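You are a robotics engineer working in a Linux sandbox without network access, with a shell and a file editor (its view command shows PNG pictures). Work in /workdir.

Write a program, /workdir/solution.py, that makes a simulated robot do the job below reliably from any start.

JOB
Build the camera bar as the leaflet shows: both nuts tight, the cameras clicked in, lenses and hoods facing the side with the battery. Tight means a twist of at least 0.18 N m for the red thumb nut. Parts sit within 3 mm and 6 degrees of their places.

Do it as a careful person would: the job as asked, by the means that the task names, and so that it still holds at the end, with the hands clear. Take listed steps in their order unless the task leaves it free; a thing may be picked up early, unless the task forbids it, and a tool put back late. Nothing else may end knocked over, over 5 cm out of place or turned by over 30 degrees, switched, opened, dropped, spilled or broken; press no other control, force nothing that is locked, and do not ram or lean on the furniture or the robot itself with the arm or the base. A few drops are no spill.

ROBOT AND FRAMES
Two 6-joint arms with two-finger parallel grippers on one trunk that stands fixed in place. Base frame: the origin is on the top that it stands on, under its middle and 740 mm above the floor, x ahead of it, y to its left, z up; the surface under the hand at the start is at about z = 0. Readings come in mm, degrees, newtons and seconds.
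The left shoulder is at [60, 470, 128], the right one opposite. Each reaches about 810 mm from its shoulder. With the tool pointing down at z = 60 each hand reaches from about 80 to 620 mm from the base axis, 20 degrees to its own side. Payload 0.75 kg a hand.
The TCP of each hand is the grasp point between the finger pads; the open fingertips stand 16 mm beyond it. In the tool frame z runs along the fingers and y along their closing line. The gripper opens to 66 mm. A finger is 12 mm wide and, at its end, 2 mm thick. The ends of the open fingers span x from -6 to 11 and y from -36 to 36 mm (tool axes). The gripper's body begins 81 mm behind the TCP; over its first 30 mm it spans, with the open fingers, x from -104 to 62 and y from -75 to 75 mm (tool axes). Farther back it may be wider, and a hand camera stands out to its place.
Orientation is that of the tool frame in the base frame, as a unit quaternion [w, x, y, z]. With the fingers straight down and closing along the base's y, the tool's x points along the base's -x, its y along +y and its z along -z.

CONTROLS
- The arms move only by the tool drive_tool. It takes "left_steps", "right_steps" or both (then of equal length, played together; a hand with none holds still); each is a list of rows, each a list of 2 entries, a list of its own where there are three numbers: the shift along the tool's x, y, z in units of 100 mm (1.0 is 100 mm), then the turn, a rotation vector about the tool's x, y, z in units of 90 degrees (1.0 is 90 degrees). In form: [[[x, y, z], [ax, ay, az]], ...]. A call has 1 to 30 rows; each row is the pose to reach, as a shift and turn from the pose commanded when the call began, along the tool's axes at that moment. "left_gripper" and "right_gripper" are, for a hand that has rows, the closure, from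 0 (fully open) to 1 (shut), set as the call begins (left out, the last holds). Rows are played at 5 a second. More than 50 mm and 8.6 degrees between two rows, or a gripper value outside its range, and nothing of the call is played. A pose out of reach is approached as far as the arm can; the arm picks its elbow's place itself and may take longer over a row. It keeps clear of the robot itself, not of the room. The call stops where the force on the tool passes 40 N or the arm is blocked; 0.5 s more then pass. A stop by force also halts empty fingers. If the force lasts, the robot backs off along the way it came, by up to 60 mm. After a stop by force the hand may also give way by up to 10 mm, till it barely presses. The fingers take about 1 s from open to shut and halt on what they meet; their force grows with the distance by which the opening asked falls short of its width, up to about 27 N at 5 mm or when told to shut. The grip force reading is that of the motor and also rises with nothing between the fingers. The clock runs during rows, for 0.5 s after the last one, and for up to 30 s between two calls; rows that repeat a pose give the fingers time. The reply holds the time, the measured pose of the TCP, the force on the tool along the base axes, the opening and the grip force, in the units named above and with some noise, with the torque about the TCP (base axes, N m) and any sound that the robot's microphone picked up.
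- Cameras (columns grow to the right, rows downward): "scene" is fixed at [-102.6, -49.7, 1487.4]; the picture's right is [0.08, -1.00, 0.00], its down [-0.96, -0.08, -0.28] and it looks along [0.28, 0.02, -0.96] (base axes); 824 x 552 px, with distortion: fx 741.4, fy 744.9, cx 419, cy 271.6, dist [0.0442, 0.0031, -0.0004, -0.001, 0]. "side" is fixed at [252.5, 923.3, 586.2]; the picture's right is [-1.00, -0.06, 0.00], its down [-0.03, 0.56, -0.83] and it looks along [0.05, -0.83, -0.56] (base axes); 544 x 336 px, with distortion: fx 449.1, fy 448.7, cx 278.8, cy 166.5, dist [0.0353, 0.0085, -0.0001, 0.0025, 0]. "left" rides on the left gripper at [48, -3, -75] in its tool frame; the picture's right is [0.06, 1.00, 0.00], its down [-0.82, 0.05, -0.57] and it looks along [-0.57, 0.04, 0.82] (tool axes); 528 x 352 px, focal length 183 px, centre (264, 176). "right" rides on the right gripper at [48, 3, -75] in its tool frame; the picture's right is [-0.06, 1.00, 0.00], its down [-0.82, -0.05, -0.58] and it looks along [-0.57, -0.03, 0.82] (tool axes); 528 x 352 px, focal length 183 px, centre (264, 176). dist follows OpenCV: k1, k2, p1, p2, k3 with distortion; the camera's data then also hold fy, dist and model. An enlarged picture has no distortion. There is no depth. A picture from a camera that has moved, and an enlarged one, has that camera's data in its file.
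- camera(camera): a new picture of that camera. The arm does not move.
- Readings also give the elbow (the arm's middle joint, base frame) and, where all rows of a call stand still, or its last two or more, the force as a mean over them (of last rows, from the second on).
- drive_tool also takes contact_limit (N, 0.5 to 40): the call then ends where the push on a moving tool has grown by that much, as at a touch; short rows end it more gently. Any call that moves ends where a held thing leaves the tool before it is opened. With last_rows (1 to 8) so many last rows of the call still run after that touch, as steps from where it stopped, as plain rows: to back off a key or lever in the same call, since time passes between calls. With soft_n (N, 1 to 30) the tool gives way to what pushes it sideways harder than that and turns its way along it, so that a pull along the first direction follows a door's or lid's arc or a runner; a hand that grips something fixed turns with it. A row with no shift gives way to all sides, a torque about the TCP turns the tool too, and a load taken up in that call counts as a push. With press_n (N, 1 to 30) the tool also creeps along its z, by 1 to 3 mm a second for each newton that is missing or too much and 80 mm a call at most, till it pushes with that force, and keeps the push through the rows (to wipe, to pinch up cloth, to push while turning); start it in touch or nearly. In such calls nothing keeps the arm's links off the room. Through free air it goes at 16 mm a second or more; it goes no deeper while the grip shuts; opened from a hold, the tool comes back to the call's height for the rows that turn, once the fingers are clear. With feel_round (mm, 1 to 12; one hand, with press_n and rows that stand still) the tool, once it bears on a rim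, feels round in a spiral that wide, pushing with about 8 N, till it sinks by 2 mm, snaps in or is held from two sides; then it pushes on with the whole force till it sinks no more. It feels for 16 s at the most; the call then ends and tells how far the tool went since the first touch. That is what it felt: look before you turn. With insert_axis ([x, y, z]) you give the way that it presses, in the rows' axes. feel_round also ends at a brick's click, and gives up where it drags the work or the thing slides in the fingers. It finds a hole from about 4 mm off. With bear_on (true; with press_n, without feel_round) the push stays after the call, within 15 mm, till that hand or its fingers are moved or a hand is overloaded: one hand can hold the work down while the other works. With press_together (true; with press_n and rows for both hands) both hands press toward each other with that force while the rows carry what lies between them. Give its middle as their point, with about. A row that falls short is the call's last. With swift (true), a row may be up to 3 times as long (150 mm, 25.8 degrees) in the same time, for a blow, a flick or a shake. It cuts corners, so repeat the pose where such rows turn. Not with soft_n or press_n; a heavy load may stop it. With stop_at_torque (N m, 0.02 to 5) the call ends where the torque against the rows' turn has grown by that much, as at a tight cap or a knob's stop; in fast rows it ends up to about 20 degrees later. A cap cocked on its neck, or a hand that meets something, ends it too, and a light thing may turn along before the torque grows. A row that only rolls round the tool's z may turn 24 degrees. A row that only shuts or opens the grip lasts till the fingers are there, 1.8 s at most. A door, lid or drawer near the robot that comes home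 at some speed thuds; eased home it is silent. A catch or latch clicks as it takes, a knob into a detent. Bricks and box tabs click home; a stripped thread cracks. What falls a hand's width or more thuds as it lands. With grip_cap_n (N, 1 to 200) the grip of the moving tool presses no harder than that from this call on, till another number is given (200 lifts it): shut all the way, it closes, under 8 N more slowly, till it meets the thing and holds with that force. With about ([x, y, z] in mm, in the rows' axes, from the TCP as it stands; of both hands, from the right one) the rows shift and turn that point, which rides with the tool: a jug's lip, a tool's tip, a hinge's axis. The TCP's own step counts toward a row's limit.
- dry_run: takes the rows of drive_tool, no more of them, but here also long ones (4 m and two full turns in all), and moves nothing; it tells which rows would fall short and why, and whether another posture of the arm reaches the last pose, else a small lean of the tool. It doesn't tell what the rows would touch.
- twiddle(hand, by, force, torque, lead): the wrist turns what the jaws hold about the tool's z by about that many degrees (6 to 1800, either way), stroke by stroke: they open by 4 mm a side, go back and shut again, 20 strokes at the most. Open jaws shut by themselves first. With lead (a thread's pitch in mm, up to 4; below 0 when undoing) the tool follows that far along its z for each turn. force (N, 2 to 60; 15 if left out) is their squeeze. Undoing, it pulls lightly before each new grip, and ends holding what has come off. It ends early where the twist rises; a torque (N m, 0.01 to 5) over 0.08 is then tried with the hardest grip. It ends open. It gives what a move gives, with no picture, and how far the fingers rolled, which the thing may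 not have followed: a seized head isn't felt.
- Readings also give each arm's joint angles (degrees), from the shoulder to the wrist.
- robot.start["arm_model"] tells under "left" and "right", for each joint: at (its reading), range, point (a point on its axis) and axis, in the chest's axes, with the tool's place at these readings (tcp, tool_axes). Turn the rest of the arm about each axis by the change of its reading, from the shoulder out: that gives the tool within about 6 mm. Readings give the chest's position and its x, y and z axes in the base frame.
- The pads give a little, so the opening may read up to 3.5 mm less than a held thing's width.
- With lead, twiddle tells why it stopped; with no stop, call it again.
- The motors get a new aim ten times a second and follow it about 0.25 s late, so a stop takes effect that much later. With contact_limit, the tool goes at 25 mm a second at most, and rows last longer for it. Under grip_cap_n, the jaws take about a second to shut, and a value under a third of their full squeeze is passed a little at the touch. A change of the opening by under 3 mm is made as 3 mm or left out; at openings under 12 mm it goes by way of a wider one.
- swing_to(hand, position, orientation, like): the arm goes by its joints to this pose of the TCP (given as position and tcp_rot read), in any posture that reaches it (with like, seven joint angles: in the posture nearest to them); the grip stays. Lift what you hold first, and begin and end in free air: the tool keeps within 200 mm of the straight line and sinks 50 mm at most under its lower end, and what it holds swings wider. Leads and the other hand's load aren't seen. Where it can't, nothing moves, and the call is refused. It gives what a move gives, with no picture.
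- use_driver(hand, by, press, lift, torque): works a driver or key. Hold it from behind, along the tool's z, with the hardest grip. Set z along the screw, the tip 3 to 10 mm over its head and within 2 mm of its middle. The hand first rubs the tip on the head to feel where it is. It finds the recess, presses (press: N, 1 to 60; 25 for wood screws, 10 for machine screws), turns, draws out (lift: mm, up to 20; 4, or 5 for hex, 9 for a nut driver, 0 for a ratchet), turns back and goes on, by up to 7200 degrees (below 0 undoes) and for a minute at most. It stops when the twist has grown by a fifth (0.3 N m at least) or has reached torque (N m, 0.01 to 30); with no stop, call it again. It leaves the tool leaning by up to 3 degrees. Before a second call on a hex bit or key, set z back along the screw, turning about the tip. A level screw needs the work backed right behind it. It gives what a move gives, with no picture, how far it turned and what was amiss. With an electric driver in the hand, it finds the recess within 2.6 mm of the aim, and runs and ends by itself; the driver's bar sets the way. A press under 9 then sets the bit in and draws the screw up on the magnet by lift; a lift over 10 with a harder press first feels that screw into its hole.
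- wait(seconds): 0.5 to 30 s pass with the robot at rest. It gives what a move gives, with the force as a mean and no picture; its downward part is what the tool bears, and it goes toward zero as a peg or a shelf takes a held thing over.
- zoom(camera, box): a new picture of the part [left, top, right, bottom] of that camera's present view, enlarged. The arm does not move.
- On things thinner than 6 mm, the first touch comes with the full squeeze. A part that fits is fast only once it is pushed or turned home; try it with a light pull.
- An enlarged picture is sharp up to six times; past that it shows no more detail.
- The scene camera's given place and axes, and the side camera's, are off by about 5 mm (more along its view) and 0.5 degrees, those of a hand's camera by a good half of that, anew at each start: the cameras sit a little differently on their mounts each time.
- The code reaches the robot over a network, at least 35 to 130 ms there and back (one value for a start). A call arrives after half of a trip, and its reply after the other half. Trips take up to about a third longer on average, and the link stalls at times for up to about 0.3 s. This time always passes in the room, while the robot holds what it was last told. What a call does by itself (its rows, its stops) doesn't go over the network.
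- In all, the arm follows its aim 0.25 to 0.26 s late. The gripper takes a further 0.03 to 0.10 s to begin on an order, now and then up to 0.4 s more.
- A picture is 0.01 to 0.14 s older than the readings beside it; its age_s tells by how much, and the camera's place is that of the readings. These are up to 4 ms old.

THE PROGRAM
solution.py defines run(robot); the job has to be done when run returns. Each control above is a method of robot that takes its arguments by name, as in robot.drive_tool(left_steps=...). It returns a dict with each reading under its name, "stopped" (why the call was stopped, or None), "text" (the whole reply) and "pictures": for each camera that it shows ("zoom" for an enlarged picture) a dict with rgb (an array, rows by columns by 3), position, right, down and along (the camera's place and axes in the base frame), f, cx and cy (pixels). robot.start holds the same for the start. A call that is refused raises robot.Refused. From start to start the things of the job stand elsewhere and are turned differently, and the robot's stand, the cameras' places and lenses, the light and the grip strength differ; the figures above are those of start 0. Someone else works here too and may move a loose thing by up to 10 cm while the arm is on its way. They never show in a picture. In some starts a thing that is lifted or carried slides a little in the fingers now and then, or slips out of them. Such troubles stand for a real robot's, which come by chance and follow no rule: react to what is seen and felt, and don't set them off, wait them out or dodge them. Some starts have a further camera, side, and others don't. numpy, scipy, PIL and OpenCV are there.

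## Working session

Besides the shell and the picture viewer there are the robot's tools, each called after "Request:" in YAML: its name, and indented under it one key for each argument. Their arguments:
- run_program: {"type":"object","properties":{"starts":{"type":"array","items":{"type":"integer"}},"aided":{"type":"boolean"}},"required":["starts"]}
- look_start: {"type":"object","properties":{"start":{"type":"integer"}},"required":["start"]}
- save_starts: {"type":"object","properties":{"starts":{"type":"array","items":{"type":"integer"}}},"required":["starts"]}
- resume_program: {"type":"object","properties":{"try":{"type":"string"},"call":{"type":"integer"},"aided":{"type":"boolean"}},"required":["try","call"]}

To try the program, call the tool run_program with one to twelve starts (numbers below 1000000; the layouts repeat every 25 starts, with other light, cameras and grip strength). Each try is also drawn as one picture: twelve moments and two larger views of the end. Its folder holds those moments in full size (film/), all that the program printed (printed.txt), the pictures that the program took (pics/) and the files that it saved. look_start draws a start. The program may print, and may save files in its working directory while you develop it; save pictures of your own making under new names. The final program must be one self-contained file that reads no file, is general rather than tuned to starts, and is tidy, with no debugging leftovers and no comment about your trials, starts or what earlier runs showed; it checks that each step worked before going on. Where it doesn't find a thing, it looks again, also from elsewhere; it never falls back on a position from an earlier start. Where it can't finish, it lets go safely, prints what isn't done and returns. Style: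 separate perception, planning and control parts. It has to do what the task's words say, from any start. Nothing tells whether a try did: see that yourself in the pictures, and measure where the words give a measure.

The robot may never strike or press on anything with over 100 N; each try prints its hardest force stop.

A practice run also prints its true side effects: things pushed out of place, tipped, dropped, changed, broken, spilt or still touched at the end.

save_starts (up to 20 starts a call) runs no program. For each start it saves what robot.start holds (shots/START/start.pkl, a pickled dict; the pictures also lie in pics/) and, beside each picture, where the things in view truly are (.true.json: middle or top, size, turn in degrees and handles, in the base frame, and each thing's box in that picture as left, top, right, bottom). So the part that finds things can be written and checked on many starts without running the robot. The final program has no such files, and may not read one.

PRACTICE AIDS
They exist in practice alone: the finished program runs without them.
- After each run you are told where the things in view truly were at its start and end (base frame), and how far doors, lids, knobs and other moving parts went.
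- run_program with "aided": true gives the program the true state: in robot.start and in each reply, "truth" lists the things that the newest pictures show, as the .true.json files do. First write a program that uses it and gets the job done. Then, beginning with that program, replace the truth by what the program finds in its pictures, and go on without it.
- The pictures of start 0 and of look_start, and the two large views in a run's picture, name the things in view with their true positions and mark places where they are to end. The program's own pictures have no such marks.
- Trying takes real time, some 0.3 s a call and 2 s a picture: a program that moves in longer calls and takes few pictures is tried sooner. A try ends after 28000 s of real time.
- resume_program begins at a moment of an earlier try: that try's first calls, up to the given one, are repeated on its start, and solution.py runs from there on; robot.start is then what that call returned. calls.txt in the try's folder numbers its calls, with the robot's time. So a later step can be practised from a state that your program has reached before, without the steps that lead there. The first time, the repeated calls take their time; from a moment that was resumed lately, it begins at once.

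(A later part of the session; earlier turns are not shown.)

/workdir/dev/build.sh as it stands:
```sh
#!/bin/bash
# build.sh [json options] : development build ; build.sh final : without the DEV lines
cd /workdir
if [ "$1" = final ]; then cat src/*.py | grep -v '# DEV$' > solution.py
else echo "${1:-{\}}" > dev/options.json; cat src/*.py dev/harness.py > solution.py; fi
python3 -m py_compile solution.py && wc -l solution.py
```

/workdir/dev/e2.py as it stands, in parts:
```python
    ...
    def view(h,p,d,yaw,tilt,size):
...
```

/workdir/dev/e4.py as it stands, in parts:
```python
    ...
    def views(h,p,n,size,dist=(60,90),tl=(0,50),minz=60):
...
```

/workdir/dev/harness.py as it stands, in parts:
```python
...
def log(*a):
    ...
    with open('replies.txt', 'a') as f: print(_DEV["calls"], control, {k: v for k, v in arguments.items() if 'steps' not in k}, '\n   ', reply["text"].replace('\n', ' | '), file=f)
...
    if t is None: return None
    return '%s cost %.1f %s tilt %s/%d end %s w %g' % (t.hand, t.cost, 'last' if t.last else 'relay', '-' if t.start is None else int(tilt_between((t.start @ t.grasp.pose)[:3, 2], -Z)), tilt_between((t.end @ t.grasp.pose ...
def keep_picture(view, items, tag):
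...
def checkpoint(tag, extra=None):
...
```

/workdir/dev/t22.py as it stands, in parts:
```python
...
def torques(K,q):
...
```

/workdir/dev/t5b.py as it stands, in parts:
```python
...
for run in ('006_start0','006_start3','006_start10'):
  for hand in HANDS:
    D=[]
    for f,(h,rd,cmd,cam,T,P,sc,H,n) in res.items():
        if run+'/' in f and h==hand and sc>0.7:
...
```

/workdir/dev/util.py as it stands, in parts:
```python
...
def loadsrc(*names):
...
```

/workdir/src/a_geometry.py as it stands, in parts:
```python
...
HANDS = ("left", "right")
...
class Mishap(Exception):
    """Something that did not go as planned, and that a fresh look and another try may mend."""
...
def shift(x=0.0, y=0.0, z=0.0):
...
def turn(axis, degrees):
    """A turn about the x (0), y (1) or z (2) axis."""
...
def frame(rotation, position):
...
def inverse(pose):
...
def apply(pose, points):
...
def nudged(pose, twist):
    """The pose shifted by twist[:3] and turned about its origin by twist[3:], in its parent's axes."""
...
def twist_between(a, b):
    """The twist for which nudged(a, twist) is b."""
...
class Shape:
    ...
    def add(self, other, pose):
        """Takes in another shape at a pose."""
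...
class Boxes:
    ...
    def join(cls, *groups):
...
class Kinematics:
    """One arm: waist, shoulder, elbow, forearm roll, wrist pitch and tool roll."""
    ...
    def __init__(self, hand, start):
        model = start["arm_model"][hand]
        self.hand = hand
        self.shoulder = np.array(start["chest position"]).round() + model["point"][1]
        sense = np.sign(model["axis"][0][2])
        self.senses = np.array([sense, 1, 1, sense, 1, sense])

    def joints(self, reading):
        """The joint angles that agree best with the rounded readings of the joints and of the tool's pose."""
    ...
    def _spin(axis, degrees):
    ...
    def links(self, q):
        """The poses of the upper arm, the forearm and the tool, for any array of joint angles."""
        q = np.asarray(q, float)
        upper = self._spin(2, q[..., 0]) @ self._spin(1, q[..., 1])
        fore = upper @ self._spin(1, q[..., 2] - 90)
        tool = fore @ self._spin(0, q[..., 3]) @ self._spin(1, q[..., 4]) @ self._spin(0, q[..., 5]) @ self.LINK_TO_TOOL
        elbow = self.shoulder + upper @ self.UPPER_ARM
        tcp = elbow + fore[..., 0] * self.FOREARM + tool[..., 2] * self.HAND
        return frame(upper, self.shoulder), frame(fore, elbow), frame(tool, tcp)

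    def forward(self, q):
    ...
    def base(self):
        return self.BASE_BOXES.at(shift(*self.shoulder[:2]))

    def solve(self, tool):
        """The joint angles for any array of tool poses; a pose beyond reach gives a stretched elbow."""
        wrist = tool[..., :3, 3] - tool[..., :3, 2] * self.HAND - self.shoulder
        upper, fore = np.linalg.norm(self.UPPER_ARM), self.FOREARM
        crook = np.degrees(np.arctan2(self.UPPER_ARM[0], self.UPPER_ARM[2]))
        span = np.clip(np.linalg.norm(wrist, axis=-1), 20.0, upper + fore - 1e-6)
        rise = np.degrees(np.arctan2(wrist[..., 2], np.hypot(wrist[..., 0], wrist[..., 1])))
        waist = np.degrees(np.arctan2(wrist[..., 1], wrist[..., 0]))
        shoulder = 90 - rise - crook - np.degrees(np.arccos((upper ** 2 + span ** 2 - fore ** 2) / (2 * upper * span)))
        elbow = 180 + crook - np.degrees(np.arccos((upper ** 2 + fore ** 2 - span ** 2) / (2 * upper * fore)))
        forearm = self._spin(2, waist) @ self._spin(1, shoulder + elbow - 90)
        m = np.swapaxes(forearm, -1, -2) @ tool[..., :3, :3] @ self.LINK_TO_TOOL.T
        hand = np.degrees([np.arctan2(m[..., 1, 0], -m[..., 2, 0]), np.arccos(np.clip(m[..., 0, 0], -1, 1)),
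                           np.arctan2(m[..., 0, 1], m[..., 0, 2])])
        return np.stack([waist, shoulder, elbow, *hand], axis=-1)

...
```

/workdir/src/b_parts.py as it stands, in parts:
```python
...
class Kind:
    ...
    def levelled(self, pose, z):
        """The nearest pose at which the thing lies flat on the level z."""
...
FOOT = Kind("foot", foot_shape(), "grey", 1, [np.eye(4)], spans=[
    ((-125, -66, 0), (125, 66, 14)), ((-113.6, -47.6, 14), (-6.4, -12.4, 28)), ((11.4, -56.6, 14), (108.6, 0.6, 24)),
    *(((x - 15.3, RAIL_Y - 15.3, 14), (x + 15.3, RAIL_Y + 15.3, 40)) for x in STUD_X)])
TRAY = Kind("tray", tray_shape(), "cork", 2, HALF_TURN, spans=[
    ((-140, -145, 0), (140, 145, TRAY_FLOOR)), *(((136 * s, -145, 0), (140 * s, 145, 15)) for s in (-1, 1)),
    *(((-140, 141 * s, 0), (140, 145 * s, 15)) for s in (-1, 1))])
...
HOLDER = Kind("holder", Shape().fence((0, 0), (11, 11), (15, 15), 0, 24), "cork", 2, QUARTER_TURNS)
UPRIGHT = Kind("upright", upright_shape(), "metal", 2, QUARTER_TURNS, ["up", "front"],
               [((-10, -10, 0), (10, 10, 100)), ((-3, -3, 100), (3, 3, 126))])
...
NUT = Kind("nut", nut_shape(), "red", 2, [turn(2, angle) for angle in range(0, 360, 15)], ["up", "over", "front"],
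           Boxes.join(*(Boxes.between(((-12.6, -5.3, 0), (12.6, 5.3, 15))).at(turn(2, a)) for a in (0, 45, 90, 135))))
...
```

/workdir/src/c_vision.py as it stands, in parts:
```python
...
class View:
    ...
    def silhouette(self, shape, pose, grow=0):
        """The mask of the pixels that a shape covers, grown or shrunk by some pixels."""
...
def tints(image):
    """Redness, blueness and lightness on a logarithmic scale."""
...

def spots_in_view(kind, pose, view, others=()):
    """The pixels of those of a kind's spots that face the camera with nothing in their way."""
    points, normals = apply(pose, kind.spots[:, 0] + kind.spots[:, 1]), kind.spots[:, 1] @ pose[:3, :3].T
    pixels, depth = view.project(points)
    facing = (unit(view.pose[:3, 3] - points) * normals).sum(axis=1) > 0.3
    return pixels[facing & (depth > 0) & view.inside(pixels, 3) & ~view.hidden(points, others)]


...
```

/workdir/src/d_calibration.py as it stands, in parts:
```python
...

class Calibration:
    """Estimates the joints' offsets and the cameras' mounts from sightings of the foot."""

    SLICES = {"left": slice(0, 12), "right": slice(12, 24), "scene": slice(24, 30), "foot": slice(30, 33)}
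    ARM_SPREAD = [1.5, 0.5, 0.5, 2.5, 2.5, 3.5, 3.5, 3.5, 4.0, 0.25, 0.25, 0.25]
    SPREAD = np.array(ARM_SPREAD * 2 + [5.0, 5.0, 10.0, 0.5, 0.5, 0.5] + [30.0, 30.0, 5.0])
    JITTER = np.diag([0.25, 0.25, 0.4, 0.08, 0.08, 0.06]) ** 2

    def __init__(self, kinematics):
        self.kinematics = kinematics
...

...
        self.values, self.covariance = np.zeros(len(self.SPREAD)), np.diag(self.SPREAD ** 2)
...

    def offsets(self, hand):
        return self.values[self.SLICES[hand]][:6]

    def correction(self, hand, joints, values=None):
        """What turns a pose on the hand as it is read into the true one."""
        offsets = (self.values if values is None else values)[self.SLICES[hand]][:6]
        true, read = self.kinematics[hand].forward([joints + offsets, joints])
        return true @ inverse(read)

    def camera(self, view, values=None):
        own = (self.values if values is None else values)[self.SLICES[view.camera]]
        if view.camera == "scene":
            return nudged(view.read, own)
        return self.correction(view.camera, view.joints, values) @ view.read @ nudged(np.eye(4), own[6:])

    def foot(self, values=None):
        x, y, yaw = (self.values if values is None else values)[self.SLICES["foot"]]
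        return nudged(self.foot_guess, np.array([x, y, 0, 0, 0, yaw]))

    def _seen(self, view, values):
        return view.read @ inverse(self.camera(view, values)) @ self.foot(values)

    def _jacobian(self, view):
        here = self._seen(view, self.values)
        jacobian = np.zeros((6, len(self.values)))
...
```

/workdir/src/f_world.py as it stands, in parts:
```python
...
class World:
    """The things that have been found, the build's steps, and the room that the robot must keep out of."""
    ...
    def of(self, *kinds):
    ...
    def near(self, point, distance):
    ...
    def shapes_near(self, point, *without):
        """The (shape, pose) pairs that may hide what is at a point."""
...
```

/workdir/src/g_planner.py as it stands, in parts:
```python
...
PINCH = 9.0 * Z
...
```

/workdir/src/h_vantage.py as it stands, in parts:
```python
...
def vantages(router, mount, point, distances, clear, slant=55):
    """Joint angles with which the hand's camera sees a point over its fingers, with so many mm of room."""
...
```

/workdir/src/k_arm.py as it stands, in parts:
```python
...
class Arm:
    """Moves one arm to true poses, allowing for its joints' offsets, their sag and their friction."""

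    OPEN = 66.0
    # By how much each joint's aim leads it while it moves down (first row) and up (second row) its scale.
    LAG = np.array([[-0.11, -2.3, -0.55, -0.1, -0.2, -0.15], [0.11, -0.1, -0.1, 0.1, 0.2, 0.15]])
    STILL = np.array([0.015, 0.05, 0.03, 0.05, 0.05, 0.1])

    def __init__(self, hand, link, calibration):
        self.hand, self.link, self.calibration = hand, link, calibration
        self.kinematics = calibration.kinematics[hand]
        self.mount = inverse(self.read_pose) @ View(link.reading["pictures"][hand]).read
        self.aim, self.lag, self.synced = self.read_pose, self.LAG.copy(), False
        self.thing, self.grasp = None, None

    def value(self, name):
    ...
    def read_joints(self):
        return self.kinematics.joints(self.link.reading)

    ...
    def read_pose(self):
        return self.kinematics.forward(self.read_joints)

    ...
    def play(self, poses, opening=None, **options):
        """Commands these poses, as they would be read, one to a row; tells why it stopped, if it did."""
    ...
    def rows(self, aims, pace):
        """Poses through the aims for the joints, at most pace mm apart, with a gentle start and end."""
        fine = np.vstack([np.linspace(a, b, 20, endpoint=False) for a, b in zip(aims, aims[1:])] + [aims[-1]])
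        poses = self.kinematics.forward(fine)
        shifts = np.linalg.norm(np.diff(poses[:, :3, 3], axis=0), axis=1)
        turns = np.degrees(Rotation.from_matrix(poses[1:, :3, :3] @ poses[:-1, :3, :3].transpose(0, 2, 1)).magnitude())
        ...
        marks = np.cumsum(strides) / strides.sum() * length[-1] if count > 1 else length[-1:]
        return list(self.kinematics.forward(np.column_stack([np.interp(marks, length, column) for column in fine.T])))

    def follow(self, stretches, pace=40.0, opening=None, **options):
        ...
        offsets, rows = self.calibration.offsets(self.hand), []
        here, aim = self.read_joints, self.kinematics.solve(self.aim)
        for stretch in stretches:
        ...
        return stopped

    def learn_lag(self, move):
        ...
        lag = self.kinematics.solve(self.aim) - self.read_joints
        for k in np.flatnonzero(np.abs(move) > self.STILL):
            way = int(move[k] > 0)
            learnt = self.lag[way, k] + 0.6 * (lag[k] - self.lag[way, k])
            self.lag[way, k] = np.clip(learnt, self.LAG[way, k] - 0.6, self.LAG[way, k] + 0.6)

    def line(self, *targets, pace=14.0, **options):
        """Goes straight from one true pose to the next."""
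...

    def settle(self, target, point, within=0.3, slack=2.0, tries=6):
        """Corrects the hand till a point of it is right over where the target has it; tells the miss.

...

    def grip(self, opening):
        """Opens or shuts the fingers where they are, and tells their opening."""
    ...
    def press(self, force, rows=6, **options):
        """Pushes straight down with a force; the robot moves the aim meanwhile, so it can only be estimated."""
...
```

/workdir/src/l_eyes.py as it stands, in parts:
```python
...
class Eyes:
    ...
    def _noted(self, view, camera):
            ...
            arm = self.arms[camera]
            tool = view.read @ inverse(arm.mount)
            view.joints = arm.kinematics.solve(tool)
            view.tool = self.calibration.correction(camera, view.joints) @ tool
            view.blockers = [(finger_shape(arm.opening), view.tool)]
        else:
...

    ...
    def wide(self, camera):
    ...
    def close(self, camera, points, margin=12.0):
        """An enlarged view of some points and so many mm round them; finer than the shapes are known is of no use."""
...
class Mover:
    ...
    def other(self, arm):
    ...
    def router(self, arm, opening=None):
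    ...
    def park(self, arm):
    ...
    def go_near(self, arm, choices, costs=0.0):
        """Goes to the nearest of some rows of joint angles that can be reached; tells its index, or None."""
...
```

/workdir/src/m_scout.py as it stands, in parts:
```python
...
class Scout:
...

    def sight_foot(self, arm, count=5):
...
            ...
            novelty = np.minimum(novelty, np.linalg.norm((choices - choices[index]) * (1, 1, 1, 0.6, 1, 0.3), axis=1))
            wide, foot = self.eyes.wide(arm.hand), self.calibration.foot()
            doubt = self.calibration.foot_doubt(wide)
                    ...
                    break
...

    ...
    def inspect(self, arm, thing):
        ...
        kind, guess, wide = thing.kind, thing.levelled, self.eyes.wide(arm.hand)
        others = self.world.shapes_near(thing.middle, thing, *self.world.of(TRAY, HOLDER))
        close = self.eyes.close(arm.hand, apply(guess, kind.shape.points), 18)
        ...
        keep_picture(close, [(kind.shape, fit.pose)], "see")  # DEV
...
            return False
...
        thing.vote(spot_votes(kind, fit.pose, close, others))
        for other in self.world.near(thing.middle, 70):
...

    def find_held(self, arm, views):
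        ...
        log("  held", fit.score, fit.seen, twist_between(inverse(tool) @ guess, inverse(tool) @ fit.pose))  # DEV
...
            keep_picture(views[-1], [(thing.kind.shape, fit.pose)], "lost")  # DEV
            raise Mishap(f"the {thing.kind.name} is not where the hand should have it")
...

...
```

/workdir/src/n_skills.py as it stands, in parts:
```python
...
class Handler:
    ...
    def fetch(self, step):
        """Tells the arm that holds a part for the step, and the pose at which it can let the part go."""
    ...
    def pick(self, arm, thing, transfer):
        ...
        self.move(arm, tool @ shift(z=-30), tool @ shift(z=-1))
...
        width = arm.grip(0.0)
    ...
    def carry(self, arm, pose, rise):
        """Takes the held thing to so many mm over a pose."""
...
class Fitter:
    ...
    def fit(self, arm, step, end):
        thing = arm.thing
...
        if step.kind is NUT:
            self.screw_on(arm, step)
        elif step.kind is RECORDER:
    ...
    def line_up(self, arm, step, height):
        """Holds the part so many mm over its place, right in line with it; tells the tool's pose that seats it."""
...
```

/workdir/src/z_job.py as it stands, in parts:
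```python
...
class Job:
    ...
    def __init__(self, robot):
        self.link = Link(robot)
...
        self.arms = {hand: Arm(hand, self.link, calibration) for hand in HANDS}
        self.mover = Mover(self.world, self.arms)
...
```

```bash
cd /workdir/dev; cat > t23.py <<'E'
from util import *
globals().update(loadsrc('a','b'))
S=pickle.load(open('/workdir/shots/0/start.pkl','rb')); KIN={h:Kinematics(h,S) for h in HANDS}
O=pickle.load(open(sys.argv[1]+'/out.pkl','rb')); V=[v for v in O['views'] if v[5]>0.6]
F0=shift(316,-76,0)@turn(2,-172)
JIT=np.diag([0.25,0.25,0.4,0.08,0.08,0.06])**2
exec(open('t22.py').read().split('JIT=')[1].split('\n',1)[1].split('TQ=')[0])
D=['x','y','z','rx','ry','rz']
def cols(h,q,read,seen):
    K=KIN[h]; u,f,t=K.links(q); w=t@shift(z=-K.HAND); out={}; p=seen[:3,3]
    def tw(fr,k):
        a=fr[:3,k%3]; return -(np.r_[a,0,0,0] if k<3 else np.r_[np.radians(np.cross(a,p-fr[:3,3])),a])
    waist=shift(*K.shoulder)@turn(2,q[0]); roll=f@shift(K.FOREARM)@turn(0,q[3]); pitch=roll@turn(1,q[4])
    J=[tw(waist,5),tw(u,4),tw(f,4),tw(roll,3),tw(pitch,4),tw(pitch,3)]; tq=torques(K,q)
    for k in range(6):
        out[h,'off%d'%k]=J[k]; out[h,'mount'+D[k]]=tw(read,k)
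        for key,v in (('flex%d'%k,J[k]*tq[k]),('gain%d'%k,J[k]*np.radians(q[k])),('base'+D[k],tw(shift(*K.shoulder),k)),('waist'+D[k],tw(waist,k)),('upper'+D[k],tw(u,k)),('fore'+D[k],tw(f,k)),('roll'+D[k],tw(roll,k)),('pitch'+D[k],tw(pitch,k))):
            out[h,key]=v; out['both',key]=v
        out['all','foot'+D[k]]=-tw(F0,k)
    return out
rows=[];ys=[];C=[]
for h,q,read,seen,info,sc,lag in V:
    # linearise about the plain fit
    x0={'left':np.array([-0.23,0.09,0.04,0.76,1.58,-0.75]),'right':np.array([-0.74,-0.13,-0.39,2.71,1.92,1.31])}[h]; K=KIN[h]
    corr=K.forward(q+x0)@inverse(K.forward(q)); W=np.linalg.cholesky(np.linalg.inv(np.linalg.inv(info)+JIT)).T
    ys.append((W,twist_between(F0,corr@seen))); C.append(cols(h,q+x0,corr@read,corr@seen))
keys=sorted({k for c in C for k in c}); A={k:np.concatenate([W@c.get(k,np.zeros(6)) for (W,_),c in zip(ys,C)]) for k in keys}; y=np.concatenate([W@e for W,e in ys])
def fit(ks):
    M=np.array([A[k] for k in ks]).T; pr=np.array([0.3 if k[0]=='all' and k[1] in('footx','footy','footrz') else 5 for k in ks]); N=M.T@M+np.diag(pr**-2.); x=np.linalg.solve(N,M.T@y); return ((M@x-y)**2).sum()+((x/pr)**2).sum(),x
ks=[k for k in keys if k[1].startswith(('off','mount'))]+[('all','footx'),('all','footy'),('all','footrz')]; n0=len(ks)
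print(fit(ks)[0])
for it in range(6):
    r=sorted((fit(ks+[k])[0],k,fit(ks+[k])[1][-1]) for k in keys if k not in ks)
    print(' ; '.join('%s %s %.0f (%.2f)'%(*k,c,x) for c,k,x in r[:5])); ks.append(r[0][1])
print({k:round(float(x),2) for k,x in zip(ks,fit(ks)[1]) if not k[1].startswith('mount')})
E
export OMP_NUM_THREADS=1; python3 t23.py ../runs/011_start3
```

```text
1441.266693651875
right basery 553 (0.83) ; both basery 583 (0.59) ; all footry 820 (0.54) ; right basey 1175 (-4.18) ; right flex3 1260 (0.30)
both basex 439 (3.63) ; left basex 454 (6.67) ; both basery 464 (0.31) ; left basery 464 (0.31) ; right basex 480 (4.40)
right basey 317 (-3.08) ; left basey 359 (2.43) ; both basery 364 (0.28) ; left basery 364 (0.28) ; both upperz 383 (-0.94)
all footrx 281 (0.12) ; left upperrx 283 (-0.07) ; both baserx 284 (0.10) ; both upperrx 287 (-0.05) ; both basery 289 (0.18)
both upperrx 244 (-0.05) ; left upperrx 246 (-0.07) ; both forey 249 (0.51) ; both uppery 249 (0.51) ; both waisty 249 (0.51)
both basery 218 (0.18) ; left basery 218 (0.18) ; both forey 223 (0.42) ; both uppery 223 (0.42) ; both waisty 223 (0.42)
{('left', 'off0'): -0.09, ('left', 'off1'): -0.12, ('left', 'off2'): -0.08, ('left', 'off3'): 0.03, ('left', 'off4'): -0.01, ('left', 'off5'): -0.35, ('right', 'off0'): -0.06, ('right', 'off1'): -0.53, ('right', 'off2'): 0.01, ('right', 'off3'): 0.02, ('right', 'off4'): 0.05, ('right', 'off5'): 0.37, ('all', 'footx'): 0.09, ('all', 'footy'): 0.55, ('all', 'footrz'): 0.15, ('right', 'basery'): 0.55, ('both', 'basex'): 4.26, ('right', 'basey'): -2.42, ('all', 'footrx'): 0.14, ('both', 'upperrx'): -0.05, ('both', 'basery'): 0.18}
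```

```bash
cd /workdir; python3 - <<'E'
p='/workdir/src/a_geometry.py'; s=open(p).read()
s=s.replace('''        self.shoulder = np.array(start["chest position"]).round() + model["point"][1]
''','''        self.shoulder = shift(*np.array(start["chest position"]).round() + model["point"][1])
''')
s=s.replace('''        upper = self._spin(2, q[..., 0]) @ self._spin(1, q[..., 1])
''','''        upper = self.shoulder[:3, :3] @ self._spin(2, q[..., 0]) @ self._spin(1, q[..., 1])
''')
s=s.replace("elbow = self.shoulder + upper @","elbow = self.shoulder[:3, 3] + upper @").replace("frame(upper, self.shoulder)","frame(upper, self.shoulder[:3, 3])").replace("shift(*self.shoulder[:2])","shift(*self.shoulder[:2, 3])")
s=s.replace('''        wrist = tool[..., :3, 3] - tool[..., :3, 2] * self.HAND - self.shoulder
''','''        tool = inverse(self.shoulder) @ tool
        wrist = tool[..., :3, 3] - tool[..., :3, 2] * self.HAND
''')
open(p,'w').write(s)
p='/workdir/src/d_calibration.py'; s=open(p).read()
a=s.index('class Calibration:'); b=s.index('    def foot(self')
s=s[:a]+'''class Calibration:
    """Estimates the joints' offsets, the cameras' mounts and the arms' mounts from sightings of the foot.

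    nominal holds the arms as the readings describe them, kinematics the arms where they truly stand.
    """

    SLICES = {"left": slice(0, 18), "right": slice(18, 36), "scene": slice(36, 42), "foot": slice(42, 45)}
    ARM_SPREAD = [1.0, 0.5, 0.5, 2.5, 2.5, 3.5] + [3.0, 3.0, 3.5, 0.35, 0.35, 0.35] + [3.0, 3.0, 2.0, 0.5, 0.5, 0.1]
    SPREAD = np.array(ARM_SPREAD * 2 + [5.0, 5.0, 10.0, 0.5, 0.5, 0.5] + [30.0, 30.0, 5.0])
    JITTER = np.diag([0.25, 0.25, 0.3, 0.08, 0.08, 0.06]) ** 2

    def __init__(self, start):
        self.nominal, self.kinematics = ({hand: Kinematics(hand, start) for hand in HANDS} for _ in range(2))
        self.begin(np.eye(4))

    def begin(self, foot):
        self.values, self.covariance = np.zeros(len(self.SPREAD)), np.diag(self.SPREAD ** 2)
        self.foot_guess, self.sightings = FOOT.levelled(foot, 0.0), []

    def offsets(self, hand):
        return self.values[self.SLICES[hand]][:6]

    def camera(self, view, values=None):
        """Where a view's camera truly is."""
        own = (self.values if values is None else values)[self.SLICES[view.camera]]
        if view.camera == "scene":
            return nudged(view.read, own)
        arm = self.nominal[view.camera]
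        true, read = arm.forward([view.joints + own[:6], view.joints])
        mount = nudged(arm.shoulder, own[12:]) @ inverse(arm.shoulder)
        return mount @ true @ inverse(read) @ view.read @ nudged(np.eye(4), own[6:12])

'''+s[b:]
s+='''        for hand in HANDS:
            self.kinematics[hand].shoulder = nudged(self.nominal[hand].shoulder, self.values[self.SLICES[hand]][12:])
'''
open(p,'w').write(s)
p='/workdir/src/k_arm.py'; s=open(p).read()
s=s.replace("        self.kinematics = calibration.kinematics[hand]\n","        self.nominal, self.kinematics = calibration.nominal[hand], calibration.kinematics[hand]\n")
for a in ("self.kinematics.joints(","self.kinematics.forward(self.read_joints","self.kinematics.forward(fine)","self.kinematics.forward(np.column_stack","self.kinematics.solve(self.aim)"):
    s=s.replace(a,a.replace("kinematics","nominal"))
s=s.replace("np.array([[-0.11, -2.3, -0.55, -0.1, -0.2, -0.15], [0.11, -0.1, -0.1, 0.1, 0.2, 0.15]])","np.array([[-0.16, -2.55, -0.75, -0.12, -0.27, -0.2], [0.12, -0.17, 0.05, 0.15, 0.2, 0.14]])")
s=s.replace("0.6 * (lag[k]","0.25 * (lag[k]")
open(p,'w').write(s)
p='/workdir/src/l_eyes.py'; s=open(p).read()
s=s.replace('''            tool = view.read @ inverse(arm.mount)
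            view.joints = arm.kinematics.solve(tool)
            view.tool = self.calibration.correction(camera, view.joints) @ tool
''','''            view.joints = arm.nominal.solve(view.read @ inverse(arm.mount))
            view.tool = arm.kinematics.forward(view.joints + self.calibration.offsets(camera))
''')
open(p,'w').write(s)
p='/workdir/src/z_job.py'; s=open(p).read()
s=s.replace('''        kinematics = {hand: Kinematics(hand, robot.start) for hand in HANDS}
        calibration, self.world = Calibration(kinematics), World(kinematics)
''','''        calibration = Calibration(robot.start)
        self.world = World(calibration.kinematics)
''')
open(p,'w').write(s)
E
cd dev; cat > t24.py <<'E'
from util import *
import types,time
globals().update(loadsrc('a','b','d'))
S=pickle.load(open('/workdir/shots/0/start.pkl','rb'))
O=pickle.load(open(sys.argv[1]+'/out.pkl','rb')); V=[v for v in O['views'] if v[5]>0.6]
def cal(vs):
    c=Calibration(S); c.begin(shift(312,-80,0)@turn(2,-172))
    for i,(h,q,read,seen,info,sc,lag) in enumerate(vs):
        v=types.SimpleNamespace(camera=h,joints=q,read=read,pose=read)
        if i<len(vs)-1: c.sightings.append((v,seen,np.linalg.inv(np.linalg.inv(info)+c.JITTER)))
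        else: c.add(v,seen,info)
    return c
full=cal(V); print(full.values[:18],'\n',full.values[18:36],full.foot()[:3,3])
pts={'left':[(380,300),(200,200),(316,-76),(150,0)],'right':[(380,-300),(200,-200),(316,-76),(560,-400)]}
L=[v for v in V if v[0]=='left']; R=[v for v in V if v[0]=='right']
for n in (4,6,8,12):
  for o in (0,n):
    c=cal(L[o:o+n]+R[o:o+n]); out=[]
    for h in HANDS:
        for p in pts[h]:
            q=full.kinematics[h].solve(shift(*p,60)@turn(1,165))-full.offsets(h)
            e=twist_between(*(inverse(k.foot())@k.kinematics[h].forward(q+k.offsets(h)) for k in (full,c))); out.append('%.1f/%.1f/%.1f'%(np.hypot(*e[:2]),e[2],np.linalg.norm(e[3:])))
        out.append(str((c.values-full.values)[c.SLICES[h]][6:9]))
    print(n,*out)
E
export OMP_NUM_THREADS=1; time python3 t24.py ../runs/011_start3
```

```text
[-0.28 -0.06 -0.04  0.76  1.56 -0.38 -2.07 -0.44  4.58  0.03  0.01  0.03 -0.51  1.46  1.63  0.19  0.18 -0.  ] 
 [-0.69 -0.62 -0.4   2.7   1.95  0.26  3.35  1.95  2.78  0.01 -0.04 -0.07  0.52 -1.51 -0.33  0.1   0.74 -0.01] [311.64 -74.78   0.  ]
4 0.2/-0.8/0.1 0.3/-0.6/0.0 0.4/-0.1/0.0 0.4/-0.2/0.0 [ 0.01  0.32 -0.34] 0.9/-0.5/0.2 0.1/-0.4/0.2 0.7/-0.5/0.2 1.4/-0.9/0.2 [-0.06  0.31 -0.09]
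4 2.4/-1.5/0.1 2.1/-1.2/0.1 0.4/-0.5/0.1 1.2/-0.8/0.2 [-0.05  0.51 -0.41] 0.9/-0.9/0.3 0.4/-0.5/0.1 0.6/-0.5/0.1 1.2/-2.0/0.4 [-0.1  -0.12 -0.27]
6 0.8/-0.2/0.1 0.8/-0.2/0.1 0.4/0.3/0.1 0.6/0.0/0.1 [-0.02  0.11  0.27] 0.4/-0.8/0.1 0.6/-0.4/0.1 0.6/-0.5/0.1 0.3/-1.6/0.2 [-0.2   0.51 -0.14]
6 2.6/-0.3/0.1 1.6/-0.7/0.1 0.6/-1.2/0.1 0.4/-1.3/0.1 [-0.2   1.33 -0.57] 0.2/-1.6/0.2 0.3/-0.8/0.1 0.4/-0.9/0.1 0.6/-2.5/0.3 [ 0.2   0.46 -0.74]
8 0.8/-0.4/0.1 0.7/-0.2/0.1 0.3/0.1/0.1 0.5/-0.0/0.1 [-0.04  0.13  0.2 ] 0.7/-0.6/0.1 0.3/-0.4/0.1 0.1/-0.3/0.1 1.1/-0.8/0.1 [-0.02 -0.01 -0.09]
8 1.2/-0.6/0.1 0.8/-0.5/0.1 1.1/-0.2/0.1 0.8/-0.2/0.1 [ 0.07  0.18 -0.87] 0.5/-1.3/0.2 0.6/-0.7/0.1 0.6/-0.9/0.1 0.3/-2.2/0.3 [ 0.16  0.58 -1.04]
12 0.4/-0.1/0.1 0.2/-0.2/0.0 0.2/-0.2/0.0 0.2/-0.2/0.0 [ 0.09  0.19 -0.01] 0.2/-0.9/0.1 0.2/-0.6/0.0 0.2/-0.6/0.1 0.1/-1.5/0.2 [ 0.14  0.24 -0.42]
12 0.3/0.1/0.0 0.3/0.0/0.0 0.3/0.0/0.0 0.3/-0.0/0.0 [-0.01 -0.25 -0.12] 0.1/0.3/0.0 0.0/0.3/0.0 0.1/0.3/0.0 0.2/0.4/0.1 [-0.01  0.   -0.01]
real	0m3.759s
user	0m3.643s
sys	0m0.058s
```

```bash
cd /workdir; python3 - <<'E'
p='/workdir/src/m_scout.py'; s=open(p).read()
a=s.index('    def sight_foot(self'); b=s.index('            wide, foot = self.eyes.wide(arm.hand)')
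s=s[:a]+'''    def sight_foot(self, arm, count=9):
        """Looks at the foot from postures that differ as much as they can; tells whether enough of them saw it."""
        self.mover.park(self.mover.other(arm))
        groups = [vantages(self.mover.router(arm), arm.mount, self.world.foot.middle, distances, 20, 65)
                  for distances in ((240, 360), (360, 600))]
        choices, far = np.vstack(groups), np.repeat([0, 1], [len(group) for group in groups])
        novelty, good = np.full(len(choices), 90.0), 0
        for _ in range(2 * count):
            index = self.mover.go_near(arm, choices, -60 * novelty + 1e4 * far * (good < 2))
            if index is None:
                break
            novelty = np.minimum(novelty, np.linalg.norm((choices - choices[index]) * (1, 1.5, 1.5, 0.6, 1, 0.3), axis=1))
'''+s[b:]
s=s.replace("return good >= count - 1","return good >= count - 3")
s=s.replace("self.world.shapes_near(thing.middle, thing, *self.world.of(TRAY, HOLDER))","self.world.shapes_near(thing.middle, thing, *self.world.of(TRAY))")
s=s.replace('''        if fit.score < 0.45:
            return False
        thing.pose = fit.pose
''','''        if not shows(close, kind, fit):
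            return False
        for holder in self.world.near(thing.pose[:3, 3], 0) if kind is UPRIGHT else ():
            if holder.kind is HOLDER:
                holder.pose = fit.pose
        thing.pose = fit.pose
''')
s=s.replace('''        if fit.score < 0.4:
            keep_picture(views[-1], [(thing.kind.shape, fit.pose)], "lost")''','''        if not shows(views[-1], thing.kind, fit):
            keep_picture(views[-1], [(thing.kind.shape, fit.pose)], "lost")''')
s=s.replace('''        if fit.score < 0.4:
            raise Mishap(f"the {thing.kind.name} is not at its place")''','''        if not shows(views[-1], thing.kind, fit):
            raise Mishap(f"the {thing.kind.name} is not at its place")''')
open(p,'w').write(s)
p='/workdir/src/c_vision.py'; s=open(p).read()
s=s.replace('''def spots_in_view(''','''def shows(view, kind, fit):
    """Whether a fit is good enough to be a thing of its kind; a knurled nut is told by its colour instead."""
    if kind is not NUT:
        return fit.score > 0.5
    redness, body = tints(view.image)[..., 0], view.silhouette(kind.shape, fit.pose, -2)
    for shape, pose in view.blockers:
        body &= ~view.silhouette(shape, pose)
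    log("   red", (redness[body] > np.percentile(redness, 20) + 0.3).mean() if body.any() else None)  # DEV
    return fit.score > 0.2 and body.any() and (redness[body] > np.percentile(redness, 20) + 0.3).mean() > 0.75


def spots_in_view(''')
open(p,'w').write(s)
p='/workdir/src/k_arm.py'; s=open(p).read()
s=s.replace("within=0.3, slack=2.0, tries=6","within=0.7, slack=2.0, tries=4")
open(p,'w').write(s)
p='/workdir/src/n_skills.py'; s=open(p).read()
s=s.replace("arm.settle(tool, PINCH, 0.7, 0.5, 2)","arm.settle(tool, PINCH, 1.3, 1.0, 2)")
open(p,'w').write(s)
E
dev/build.sh '{"stop":"twiddled"}'
```

```text
2310 solution.py
```

Request:
run_program:
  starts: [3]

```text
start 3: the program ran to its end; ended at 471 s after 232 calls; force stops 0; side effects: none; picture: runs/012_start3/film.png
truly, at the start (base frame, mm): camera bar foot middle [316.0, -76.0, 20.0], turned -172.0 degrees; upright middle [390.0, 365.0, 67.0], turned -90.0 degrees; upright middle [390.0, 300.0, 67.0], turned -90.0 degrees; camera rail middle [462.0, 265.0, 15.0], turned -90.0 degrees; camera cradle middle [126.0, 46.0, 10.0], turned -82.0 degrees; sun hood middle [163.0, -299.0, 14.0], turned 107.0 degrees; camera cradle middle [435.0, -457.0, 14.0], turned -168.0 degrees; sun hood middle [365.0, -345.0, 18.0], turned -90.0 degrees; camera cradle middle [73.0, -250.0, 10.0], turned -146.0 degrees; sun hood middle [271.0, -358.0, 18.0], turned 166.0 degrees; bar battery middle [287.0, 370.0, 36.0], turned -106.0 degrees; green recorder middle [256.0, 204.0, 18.0], turned -92.0 degrees; red thumb nut middle [355.0, 213.0, 12.0], turned -161.0 degrees; red thumb nut middle [214.0, 452.0, 8.0], turned -39.0 degrees; bar camera middle [560.0, -419.0, 14.0], turned -134.0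 degrees; bar camera middle [454.0, -309.0, 18.0], turned -21.0 degrees
truly, at the end (base frame, mm): camera bar foot middle [316.0, -76.0, 20.0], turned -172.0 degrees; upright middle [266.0, -120.0, 77.0], turned -172.0 degrees; upright middle [377.0, -105.0, 77.0], turned 98.0 degrees; camera rail middle [322.0, -112.0, 125.0], turned 8.0 degrees; camera cradle middle [126.0, 46.0, 10.0], turned -82.0 degrees; sun hood middle [163.0, -299.0, 14.0], turned 107.0 degrees; camera cradle middle [435.0, -457.0, 14.0], turned -168.0 degrees; sun hood middle [365.0, -345.0, 18.0], turned -90.0 degrees; camera cradle middle [73.0, -250.0, 10.0], turned -146.0 degrees; sun hood middle [271.0, -358.0, 18.0], turned 166.0 degrees; bar battery middle [287.0, 370.0, 36.0], turned -106.0 degrees; green recorder middle [256.0, 204.0, 18.0], turned -92.0 degrees; red thumb nut middle [386.0, -67.0, 24.0], turned -153.0 degrees; red thumb nut middle [214.0, 452.0, 8.0], turned -39.0 degrees; bar camera middle [560.0, -419.0, 14.0], turned -134.0 degrees; bar camera middle [454.0, -309.0, 18.0], turned -21.0 degrees
Not done: stop at twiddled
```

```bash
cd /workdir; cut -c1-150 runs/012_start3/log.txt | grep -v 'neighbour\|found\|spots\|travel\| foot \|plan' | awk '$1>=80' | head -120; grep -A1 twiddle runs/012_start3/replies.txt | sed 's/| right_position.*| left joints/| left joints/' | cut -c1-900 | head -4
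```

```text
  80 calibration [True, True] 0.86 0.86 (0.10 0.01) [-0.31 -0.06 -0.02 0.76 1.55 -0.4 -2.47 -0.3 4.49 0.04 0.06 0.07 -0.05 0.02 1.61 0.19 0.17 -0 -0.7
  89   leaflet 0.82 [513.54 -39.18 1.72]
  89 == checkpoint upright sim 170 s, real 161 s, cpu 30 s
  92   inspect upright 0.76 70.77 [0.78 -1.44 0.7 -0.01 0.18 -0.92]
  95   inspect upright 0.77 71.10 [0.19 0.56 0.56 0.03 0.1 -0.02]
  96    settle [0.55 2.34 -0.14] 0.05
  97    settle [0.14 0.81 0.39] 0.14
  98   grip 19.30 20.00 [0.14 -0.03 -1.27 -0.18 -0.05 -0.09]
 101   held 0.79 68.01 [-2.12 0.86 0.15 -0.43 0.36 0.75]
 105   held 0.82 73.18 [0.08 -0.27 -0.11 -0.07 0.3 -0.46]
 105   build 0.83 184.90 [-0.98 -0.32 -0.02 0.06 -0.09 0.03]
 105   line up 1.45 0.74
 106    settle [0.36 0.37 6.5] 0.39
 107    settle [0.42 0.11 6.4] 0.42
 108    settle [0.62 0.48 6.79] 0.23
 109    settle [0.42 -0.13 6.42] 0.28
 110    settle [0.78 -0.58 5.37] 0.38
 111   entered -7.97 [0.23 -0.29 18.03 0.04 0.04 0.16] [8.2 -13.3 -0.2]
 112   down [0.75 -1.99 0.02 -0.8 -0.08 0.08] [4.7 -8.4 13.5]
 116   build 0.84 195.18 [-0.05 0.09 -0.24 -0.1 0.05 -0]
 116   seat 0.80 61.75 [0.57 0.3 -0.59 -0.11 0.17 -0.29]
 116 == checkpoint upright sim 228 s, real 214 s, cpu 33 s
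 119   inspect upright 0.80 69.32 [0.19 -1.25 0.89 -0.04 0.1 1.78]
 122   inspect upright 0.79 69.17 [-0.25 -0.11 0.57 -0.09 0.12 0.02]
 123    settle [0.03 -0.47 -2.12] 0.36
 124    settle [0.64 0.04 -1.6] 0.29
 125   grip 19.10 20.00 [-0.7 -0.06 1.38 0.12 -0.11 -0.24]
 128   held 0.78 71.76 [-0.59 0.27 -0.58 -0.26 0.2 0.56]
 131   held 0.79 65.95 [-0.01 -0.07 0.02 0.07 0.04 -0.01]
 131   build 0.77 235.72 [0.21 -0.03 0.22 -0.03 -0.01 -0.02]
 131   line up 2.11 0.78
 132    settle [-0.25 -0.58 5.54] 0.37
 133    settle [0.14 -0.38 -3.45] 0.24
 134    settle [0.7 -1.56 2.02] 0.55
 135    settle [-1.23 0.48 3.08] 0.34
 136    settle [-0.5 0.5 -6.75] 0.30
 137   entered -6.01 [-0.93 -0.57 19.99 0.03 -0.04 -0.16] [5.2 -14.3 1]
 138   down [-0.24 -0.15 0.63 -0.34 -0.11 -0.25] [5.6 -14.6 4.6]
 142   build 0.78 258.74 [0.09 0.1 0.35 0.03 -0.01 0.01]
 142   seat 0.78 62.93 [-0.2 0.06 -0.11 0.26 -0.45 -0.8]
 142 == checkpoint rail sim 268 s, real 252 s, cpu 37 s
 145   inspect rail 0.78 151.70 [-0.61 0.74 1.01 -0.25 -0.02 0.33]
 148   inspect rail 0.82 147.82 [-0.4 -0.15 0.83 0 -0.02 -0.04]
 149    settle [0.22 0.27 -0.06] 0.18
 150   grip 35.60 36.00 [-0.39 0.04 -0.76 0.09 0.05 -0.15]
 153   held 0.84 140.91 [-0.8 -0.09 0.04 0.01 0.31 0.06]
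 156   held 0.83 142.27 [0.01 -0.05 0.26 0.24 -0.14 0.01]
 162   inspect rail 0.79 147.36 [1.6 0.28 -0.33 0.14 0.03 0.02]
 167   inspect rail 0.72 150.41 [0.45 0.04 -0.31 -0.03 0.06 0]
 170   inspect rail 0.75 146.96 [-0.14 -0.19 -0.15 -0.05 0.06 0.01]
 171    settle [-0.62 -0.48 0.15] 0.24
 172   grip 35.60 36.00 [0.55 0.48 -0.47 -0.17 0.17 -0.02]
 175   held 0.82 132.54 [0.16 0.23 0.05 -0.13 0.1 0.08]
 180   held 0.81 177.66 [0.18 -0.12 0.17 0.37 -0.23 -0.03]
 180   build 0.86 146.54 [0.71 0.1 -0.2 -0.04 0.08 0.02]
 180   carrier 0.00 0.00 [0 0 0 0 0 0]
 180   carrier 0.00 0.00 [0 0 0 0 0 0]
 180   line up 0.74 0.55
 181    settle [-0.72 0.5 -1.09] 0.20
 182    settle [-0.33 0.61 -1.5] 0.16
 183   entered -8.72 [-1.37 1.1 17.28 -0.2 0.1 -0] [0.8 1.2 0.6]
 184   down [-0.96 1.38 0.06 0.17 -0.04 -0.05] [-0.4 0.8 15.1]
 189   build 0.80 344.49 [0.07 -0.48 0.44 -0.63 -0.1 0.01]
 189   seat 0.84 220.15 [-0.33 -0.35 -0.64 -1.09 -0.12 0.07]
 189 == checkpoint nut sim 348 s, real 333 s, cpu 46 s
 194   inspect nut 0.57 51.61 [0.46 -0.65 1.14 -0.04 -0.11 -0.14]
 194    red 0.98
 197   inspect nut 0.62 52.12 [-0.23 -0.29 1.78 0.11 -0.05 -0.84]
 197    red 1.00
 198    settle [0.38 -0.58 -0.86] 0.09
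 199   grip 23.00 25.50 [-0.62 -0.13 0.75 -0.15 0.1 -0.08]
 202   held 0.69 48.46 [0.03 -0.28 -1.23 -0.15 -0.06 -0.33]
 202    red 1.00
 205   held 0.73 46.73 [-0.02 -0.11 0.34 0.23 0.34 -0.24]
 205    red 1.00
 211   inspect nut 0.62 51.11 [0.2 -0.01 1.66 0.01 -0.14 2.17]
 211    red 0.99
 215   inspect nut 0.61 53.52 [0.1 0.31 1.08 -0.11 -0.09 0.64]
 215    red 0.99
 218   inspect nut 0.62 52.28 [-0.13 0.22 1.8 -0.04 -0.16 -2.45]
 218    red 0.99
 219    settle [-0.64 0.84 -1.25] 0.33
 220   grip 24.60 25.50 [0.61 -0.81 0.32 0.21 -0.14 -0.18]
 223   held 0.67 47.74 [0.7 0.26 0.18 0.67 1 -0.54]
 223    red 1.00
 226   held 0.73 47.34 [0 -0.07 0.04 0.02 0.32 -0.18]
 226    red 0.99
 226   build 0.82 233.17 [-0.08 0.6 0.1 0.1 0 0.03]
 226   carrier 0.00 0.00 [0 0 0 0 0 0]
 226   line up 0.47 0.41
 227    settle [-0.15 0.47 -0.32] 0.24
 228   on stud [0.52 -0.93 15.17 0.4 -0.62 -0.15] [6 5.9 7.1]
 229     ! twiddle the grip shut on nothing ['heard: thud']
 229   twiddle [0.77 -1.21 14.16 2.52 0.96 -87.89] .8]
right_mean force: [-0.93, -1.51, -0.81]
right_ft_torque: [0.07, -0.02, -0.02]
right_width: 0.0
right_finger_force: 11.4
right_joint angles: [50.9, 24.1, 0.0, 69.9, -3.9, 82.1, 100.5]
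right_elbow: [172.2, -332.9, 378.2]
chest position: [-0.1, 0.0, 127.8]
chest axes: [[1.0, 0.0, 0.0], [0.0, 1.0, 0.0], [0.0, 0.0, 1.0]]
heard: thud
fingers rolled: 140.0
strokes: 2
stopped: the grip shut on nothing
 230     ! twiddle the jaws are shut, and hold nothing []
 230   twiddle [0.74 -1.12 14.33 2.55 0.95 -87.84] .8, -0.9]
right_mean force: [-1.01, -1.15, -0.84]
right_ft_torque: [0.05, 0.0, 0.03]
right_width: 0.0
right_finger_force: 11.8
right_joint angles: [50.9, 24.1, 0.0, 69.9, -3.9, 82.1, 100.5]
right_elbow: [172.2, -332.9, 378.2]
chest position: [-0.1, 0.0, 127.8]
chest axes: [[1.0, 0.0, 0.0], [0.0, 1.0, 0.0], [0.0, 0.0, 1.0]]
fingers rolled: 0.0
strokes: 0
stopped: the jaws are shut, and hold nothing
 231     ! twiddle the jaws are shut, and hold nothing []
229 twiddle {'hand': 'right', 'by': 1800, 'force': 20, 'torque': 0.25, 'lead': 1.0} 
    time: 464.2 | left_position: [385.8, 425.9, 811.3] | left_tcp_rot: [0.883, 0.034, 0.464, -0.062] | left_wrist_force: [2.4, 0.0, 6.3] | left_mean force: [1.79, -0.17, 6.34] | left_ft_torque: [0.0, 0.15, -0.03] | left_width: 34.0 | left_finger_force: 0.0 | left_joint angles: [7.3, -6.7, 0.0, 34.6, 1.5, 27.7, -1.1] | left_elbow: [84.1, 467.0, 432.9] | right_position: [379.3, -98.5, 157.5] | right_tcp_rot: [0.042, 0.417, 0.908, 0.024] | right_wrist_force: [-1.2, -1.1, -0.8] | right_mean force: [-0.93, -1.51, -0.81] | right_ft_torque: [0.07, -0.02, -0.02] | right_width: 0.0 | right_finger_force: 11.4 | right_joint angles: [50.9, 24.1, 0.0, 69.9, -3.9, 82.1, 100.5] | right_elbow: [172.2, -332.9, 378.2] | chest position: [-0.1, 0.0, 127.8] | chest axes: [[1.0, 0.0, 0.0], [0.0, 1.0, 0.0], [0.0, 0.0, 1.0]] | heard: thud | fingers rolled: 140.0 | strokes: 2 | stopped: the grip shut on nothing
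230 twiddle {'hand': 'right', 'by': 1800, 'force': 20, 'torque': 0.25, 'lead': 1.0} 
    time: 466.3 | left_position: [386.0, 425.9, 811.1] | left_tcp_rot: [0.883, 0.034, 0.464, -0.062] | left_wrist_force: [1.6, 0.0, 4.7] | left_mean force: [1.62, -0.21, 5.21] | left_ft_torque: [-0.01, 0.13, -0.03] | left_width: 34.0 | left_finger_force: 0.0 | left_joint angles: [7.3, -6.7, 0.0, 34.6, 1.5, 27.7, -1.1] | left_elbow: [84.1, 467.0, 432.9] | right_position: [379.3, -98.4, 157.7] | right_tcp_rot: [0.042, 0.416, 0.908, 0.024] | right_wrist_force: [-0.8, -1.8, -0.9] | right_mean force: [-1.01, -1.15, -0.84] | right_ft_torque: [0.05, 0.0, 0.03] | right_width: 0.0 | right_finger_force: 11.8 | right_joint angles: [50.9, 24.1, 0.0, 69.9, -3.9, 82.1, 100.5] | right_elbow: [172.2, -332.9, 378.2] | chest position: [-0.1, 0.0, 127.8] | chest axes: [[1.0, 0.0, 0.0], [0.0, 1.0, 0.0], [0.0, 0.0, 1.0]] | fingers rolled: 0.0 | strokes: 0 | stopped: the jaws are shut, and hold nothing
```

```bash
cd /workdir; python3 - <<'E'
p='/workdir/src/n_skills.py'; s=open(p).read()
s=s.replace('''        self.handler.carry(arm, end, step.depth + 10)
''','''        self.handler.carry(arm, end, step.depth + 10)
        checkpoint("over " + step.kind.name, (arm, step))  # DEV
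''')
open(p,'w').write(s)
p='/workdir/src/k_arm.py'; s=open(p).read()
s=s.replace('''        for k in np.flatnonzero(np.abs(move) > self.STILL):
''','''        note_lag(self.read_joints, move, lag)  # DEV
        for k in np.flatnonzero(np.abs(move) > self.STILL):
''')
open(p,'w').write(s)
p='/workdir/dev/harness.py'; s=open(p).read()
s=s.replace('''def describe(t):''','''def note_lag(q, move, lag):
    with open('lags.txt', 'a') as f: print(*np.r_[q, move, lag].round(3), file=f)
def extra_text(reply):
    return ' | '.join(l for l in reply["text"].split('\\n') if not l.startswith(('left_', 'right_', 'chest', 'left joints', 'right joints')))
def describe(t):''')
open(p,'w').write(s)
E
cat > dev/s2.py <<'E'
def script(job,extra):
    step=[s for s in job.world.steps if s.thing is None][0]
    arm,end=job.handler.fetch(step); job.handler.carry(arm,end,step.depth+10); checkpoint('over',(arm,step))
    F=job.fitter; tool=F.line_up(arm,step,step.depth+3.5); eyes=job.scout.eyes
    def st(tag): log(tag,twist_between(tool,arm.pose),arm.force,arm.value('ft_torque'),arm.value('width'),extra_text(arm.link.reading))
    def pic(tag): keep_picture(eyes.close(arm.hand,apply(tool,[(0,0,0),(0,0,40)])),[],tag)
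    st('above'); pic('a')
    arm.line(shift(z=step.depth-3)@tool,pace=3); st('on'); pic('b')
    arm.press(8,feel_round=3); st('felt'); pic('c')
    for k in range(3):
        arm.play([arm.aim@turn(2,a) for a in range(10,51,10)],press_n=8); st('turned'); 
    pic('d')
    arm.grip(34); st('open'); pic('e')
E
dev/build.sh '{"resume":"/workdir/runs/012_start3/state/189.pkl","script":"/workdir/dev/s2.py"}'
```

```text
2316 solution.py
```

Request:
resume_program:
  try: "012_start3"
  call: 189

```text
start 3: the program ran to its end; ended at 473 s after 54 calls; force stops 0; side effects: cb nut0 is still touched; picture: runs/013_start3/film.png
truly, at the start (base frame, mm): camera bar foot middle [316.0, -76.0, 20.0], turned -172.0 degrees; upright middle [390.0, 365.0, 67.0], turned -90.0 degrees; upright middle [390.0, 300.0, 67.0], turned -90.0 degrees; camera rail middle [462.0, 265.0, 15.0], turned -90.0 degrees; camera cradle middle [126.0, 46.0, 10.0], turned -82.0 degrees; sun hood middle [163.0, -299.0, 14.0], turned 107.0 degrees; camera cradle middle [435.0, -457.0, 14.0], turned -168.0 degrees; sun hood middle [365.0, -345.0, 18.0], turned -90.0 degrees; camera cradle middle [73.0, -250.0, 10.0], turned -146.0 degrees; sun hood middle [271.0, -358.0, 18.0], turned 166.0 degrees; bar battery middle [287.0, 370.0, 36.0], turned -106.0 degrees; green recorder middle [256.0, 204.0, 18.0], turned -92.0 degrees; red thumb nut middle [355.0, 213.0, 12.0], turned -161.0 degrees; red thumb nut middle [214.0, 452.0, 8.0], turned -39.0 degrees; bar camera middle [560.0, -419.0, 14.0], turned -134.0 degrees; bar camera middle [454.0, -309.0, 18.0], turned -21.0 degrees
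truly, at the end (base frame, mm): camera bar foot middle [316.0, -76.0, 20.0], turned -172.0 degrees; upright middle [266.0, -120.0, 77.0], turned -172.0 degrees; upright middle [377.0, -104.0, 77.0], turned 98.0 degrees; camera rail middle [321.0, -113.0, 125.0], turned 8.0 degrees; camera cradle middle [126.0, 46.0, 10.0], turned -82.0 degrees; sun hood middle [163.0, -299.0, 14.0], turned 107.0 degrees; camera cradle middle [435.0, -457.0, 14.0], turned -168.0 degrees; sun hood middle [365.0, -345.0, 18.0], turned -90.0 degrees; camera cradle middle [73.0, -250.0, 10.0], turned -146.0 degrees; sun hood middle [271.0, -358.0, 18.0], turned 166.0 degrees; bar battery middle [287.0, 370.0, 36.0], turned -106.0 degrees; green recorder middle [256.0, 204.0, 18.0], turned -92.0 degrees; red thumb nut middle [384.0, -104.0, 142.0], turned -93.0 degrees; red thumb nut middle [214.0, 452.0, 8.0], turned -39.0 degrees; bar camera middle [560.0, -419.0, 14.0], turned -134.0 degrees; bar camera middle [454.0, -309.0, 18.0], turned -21.0 degrees
```

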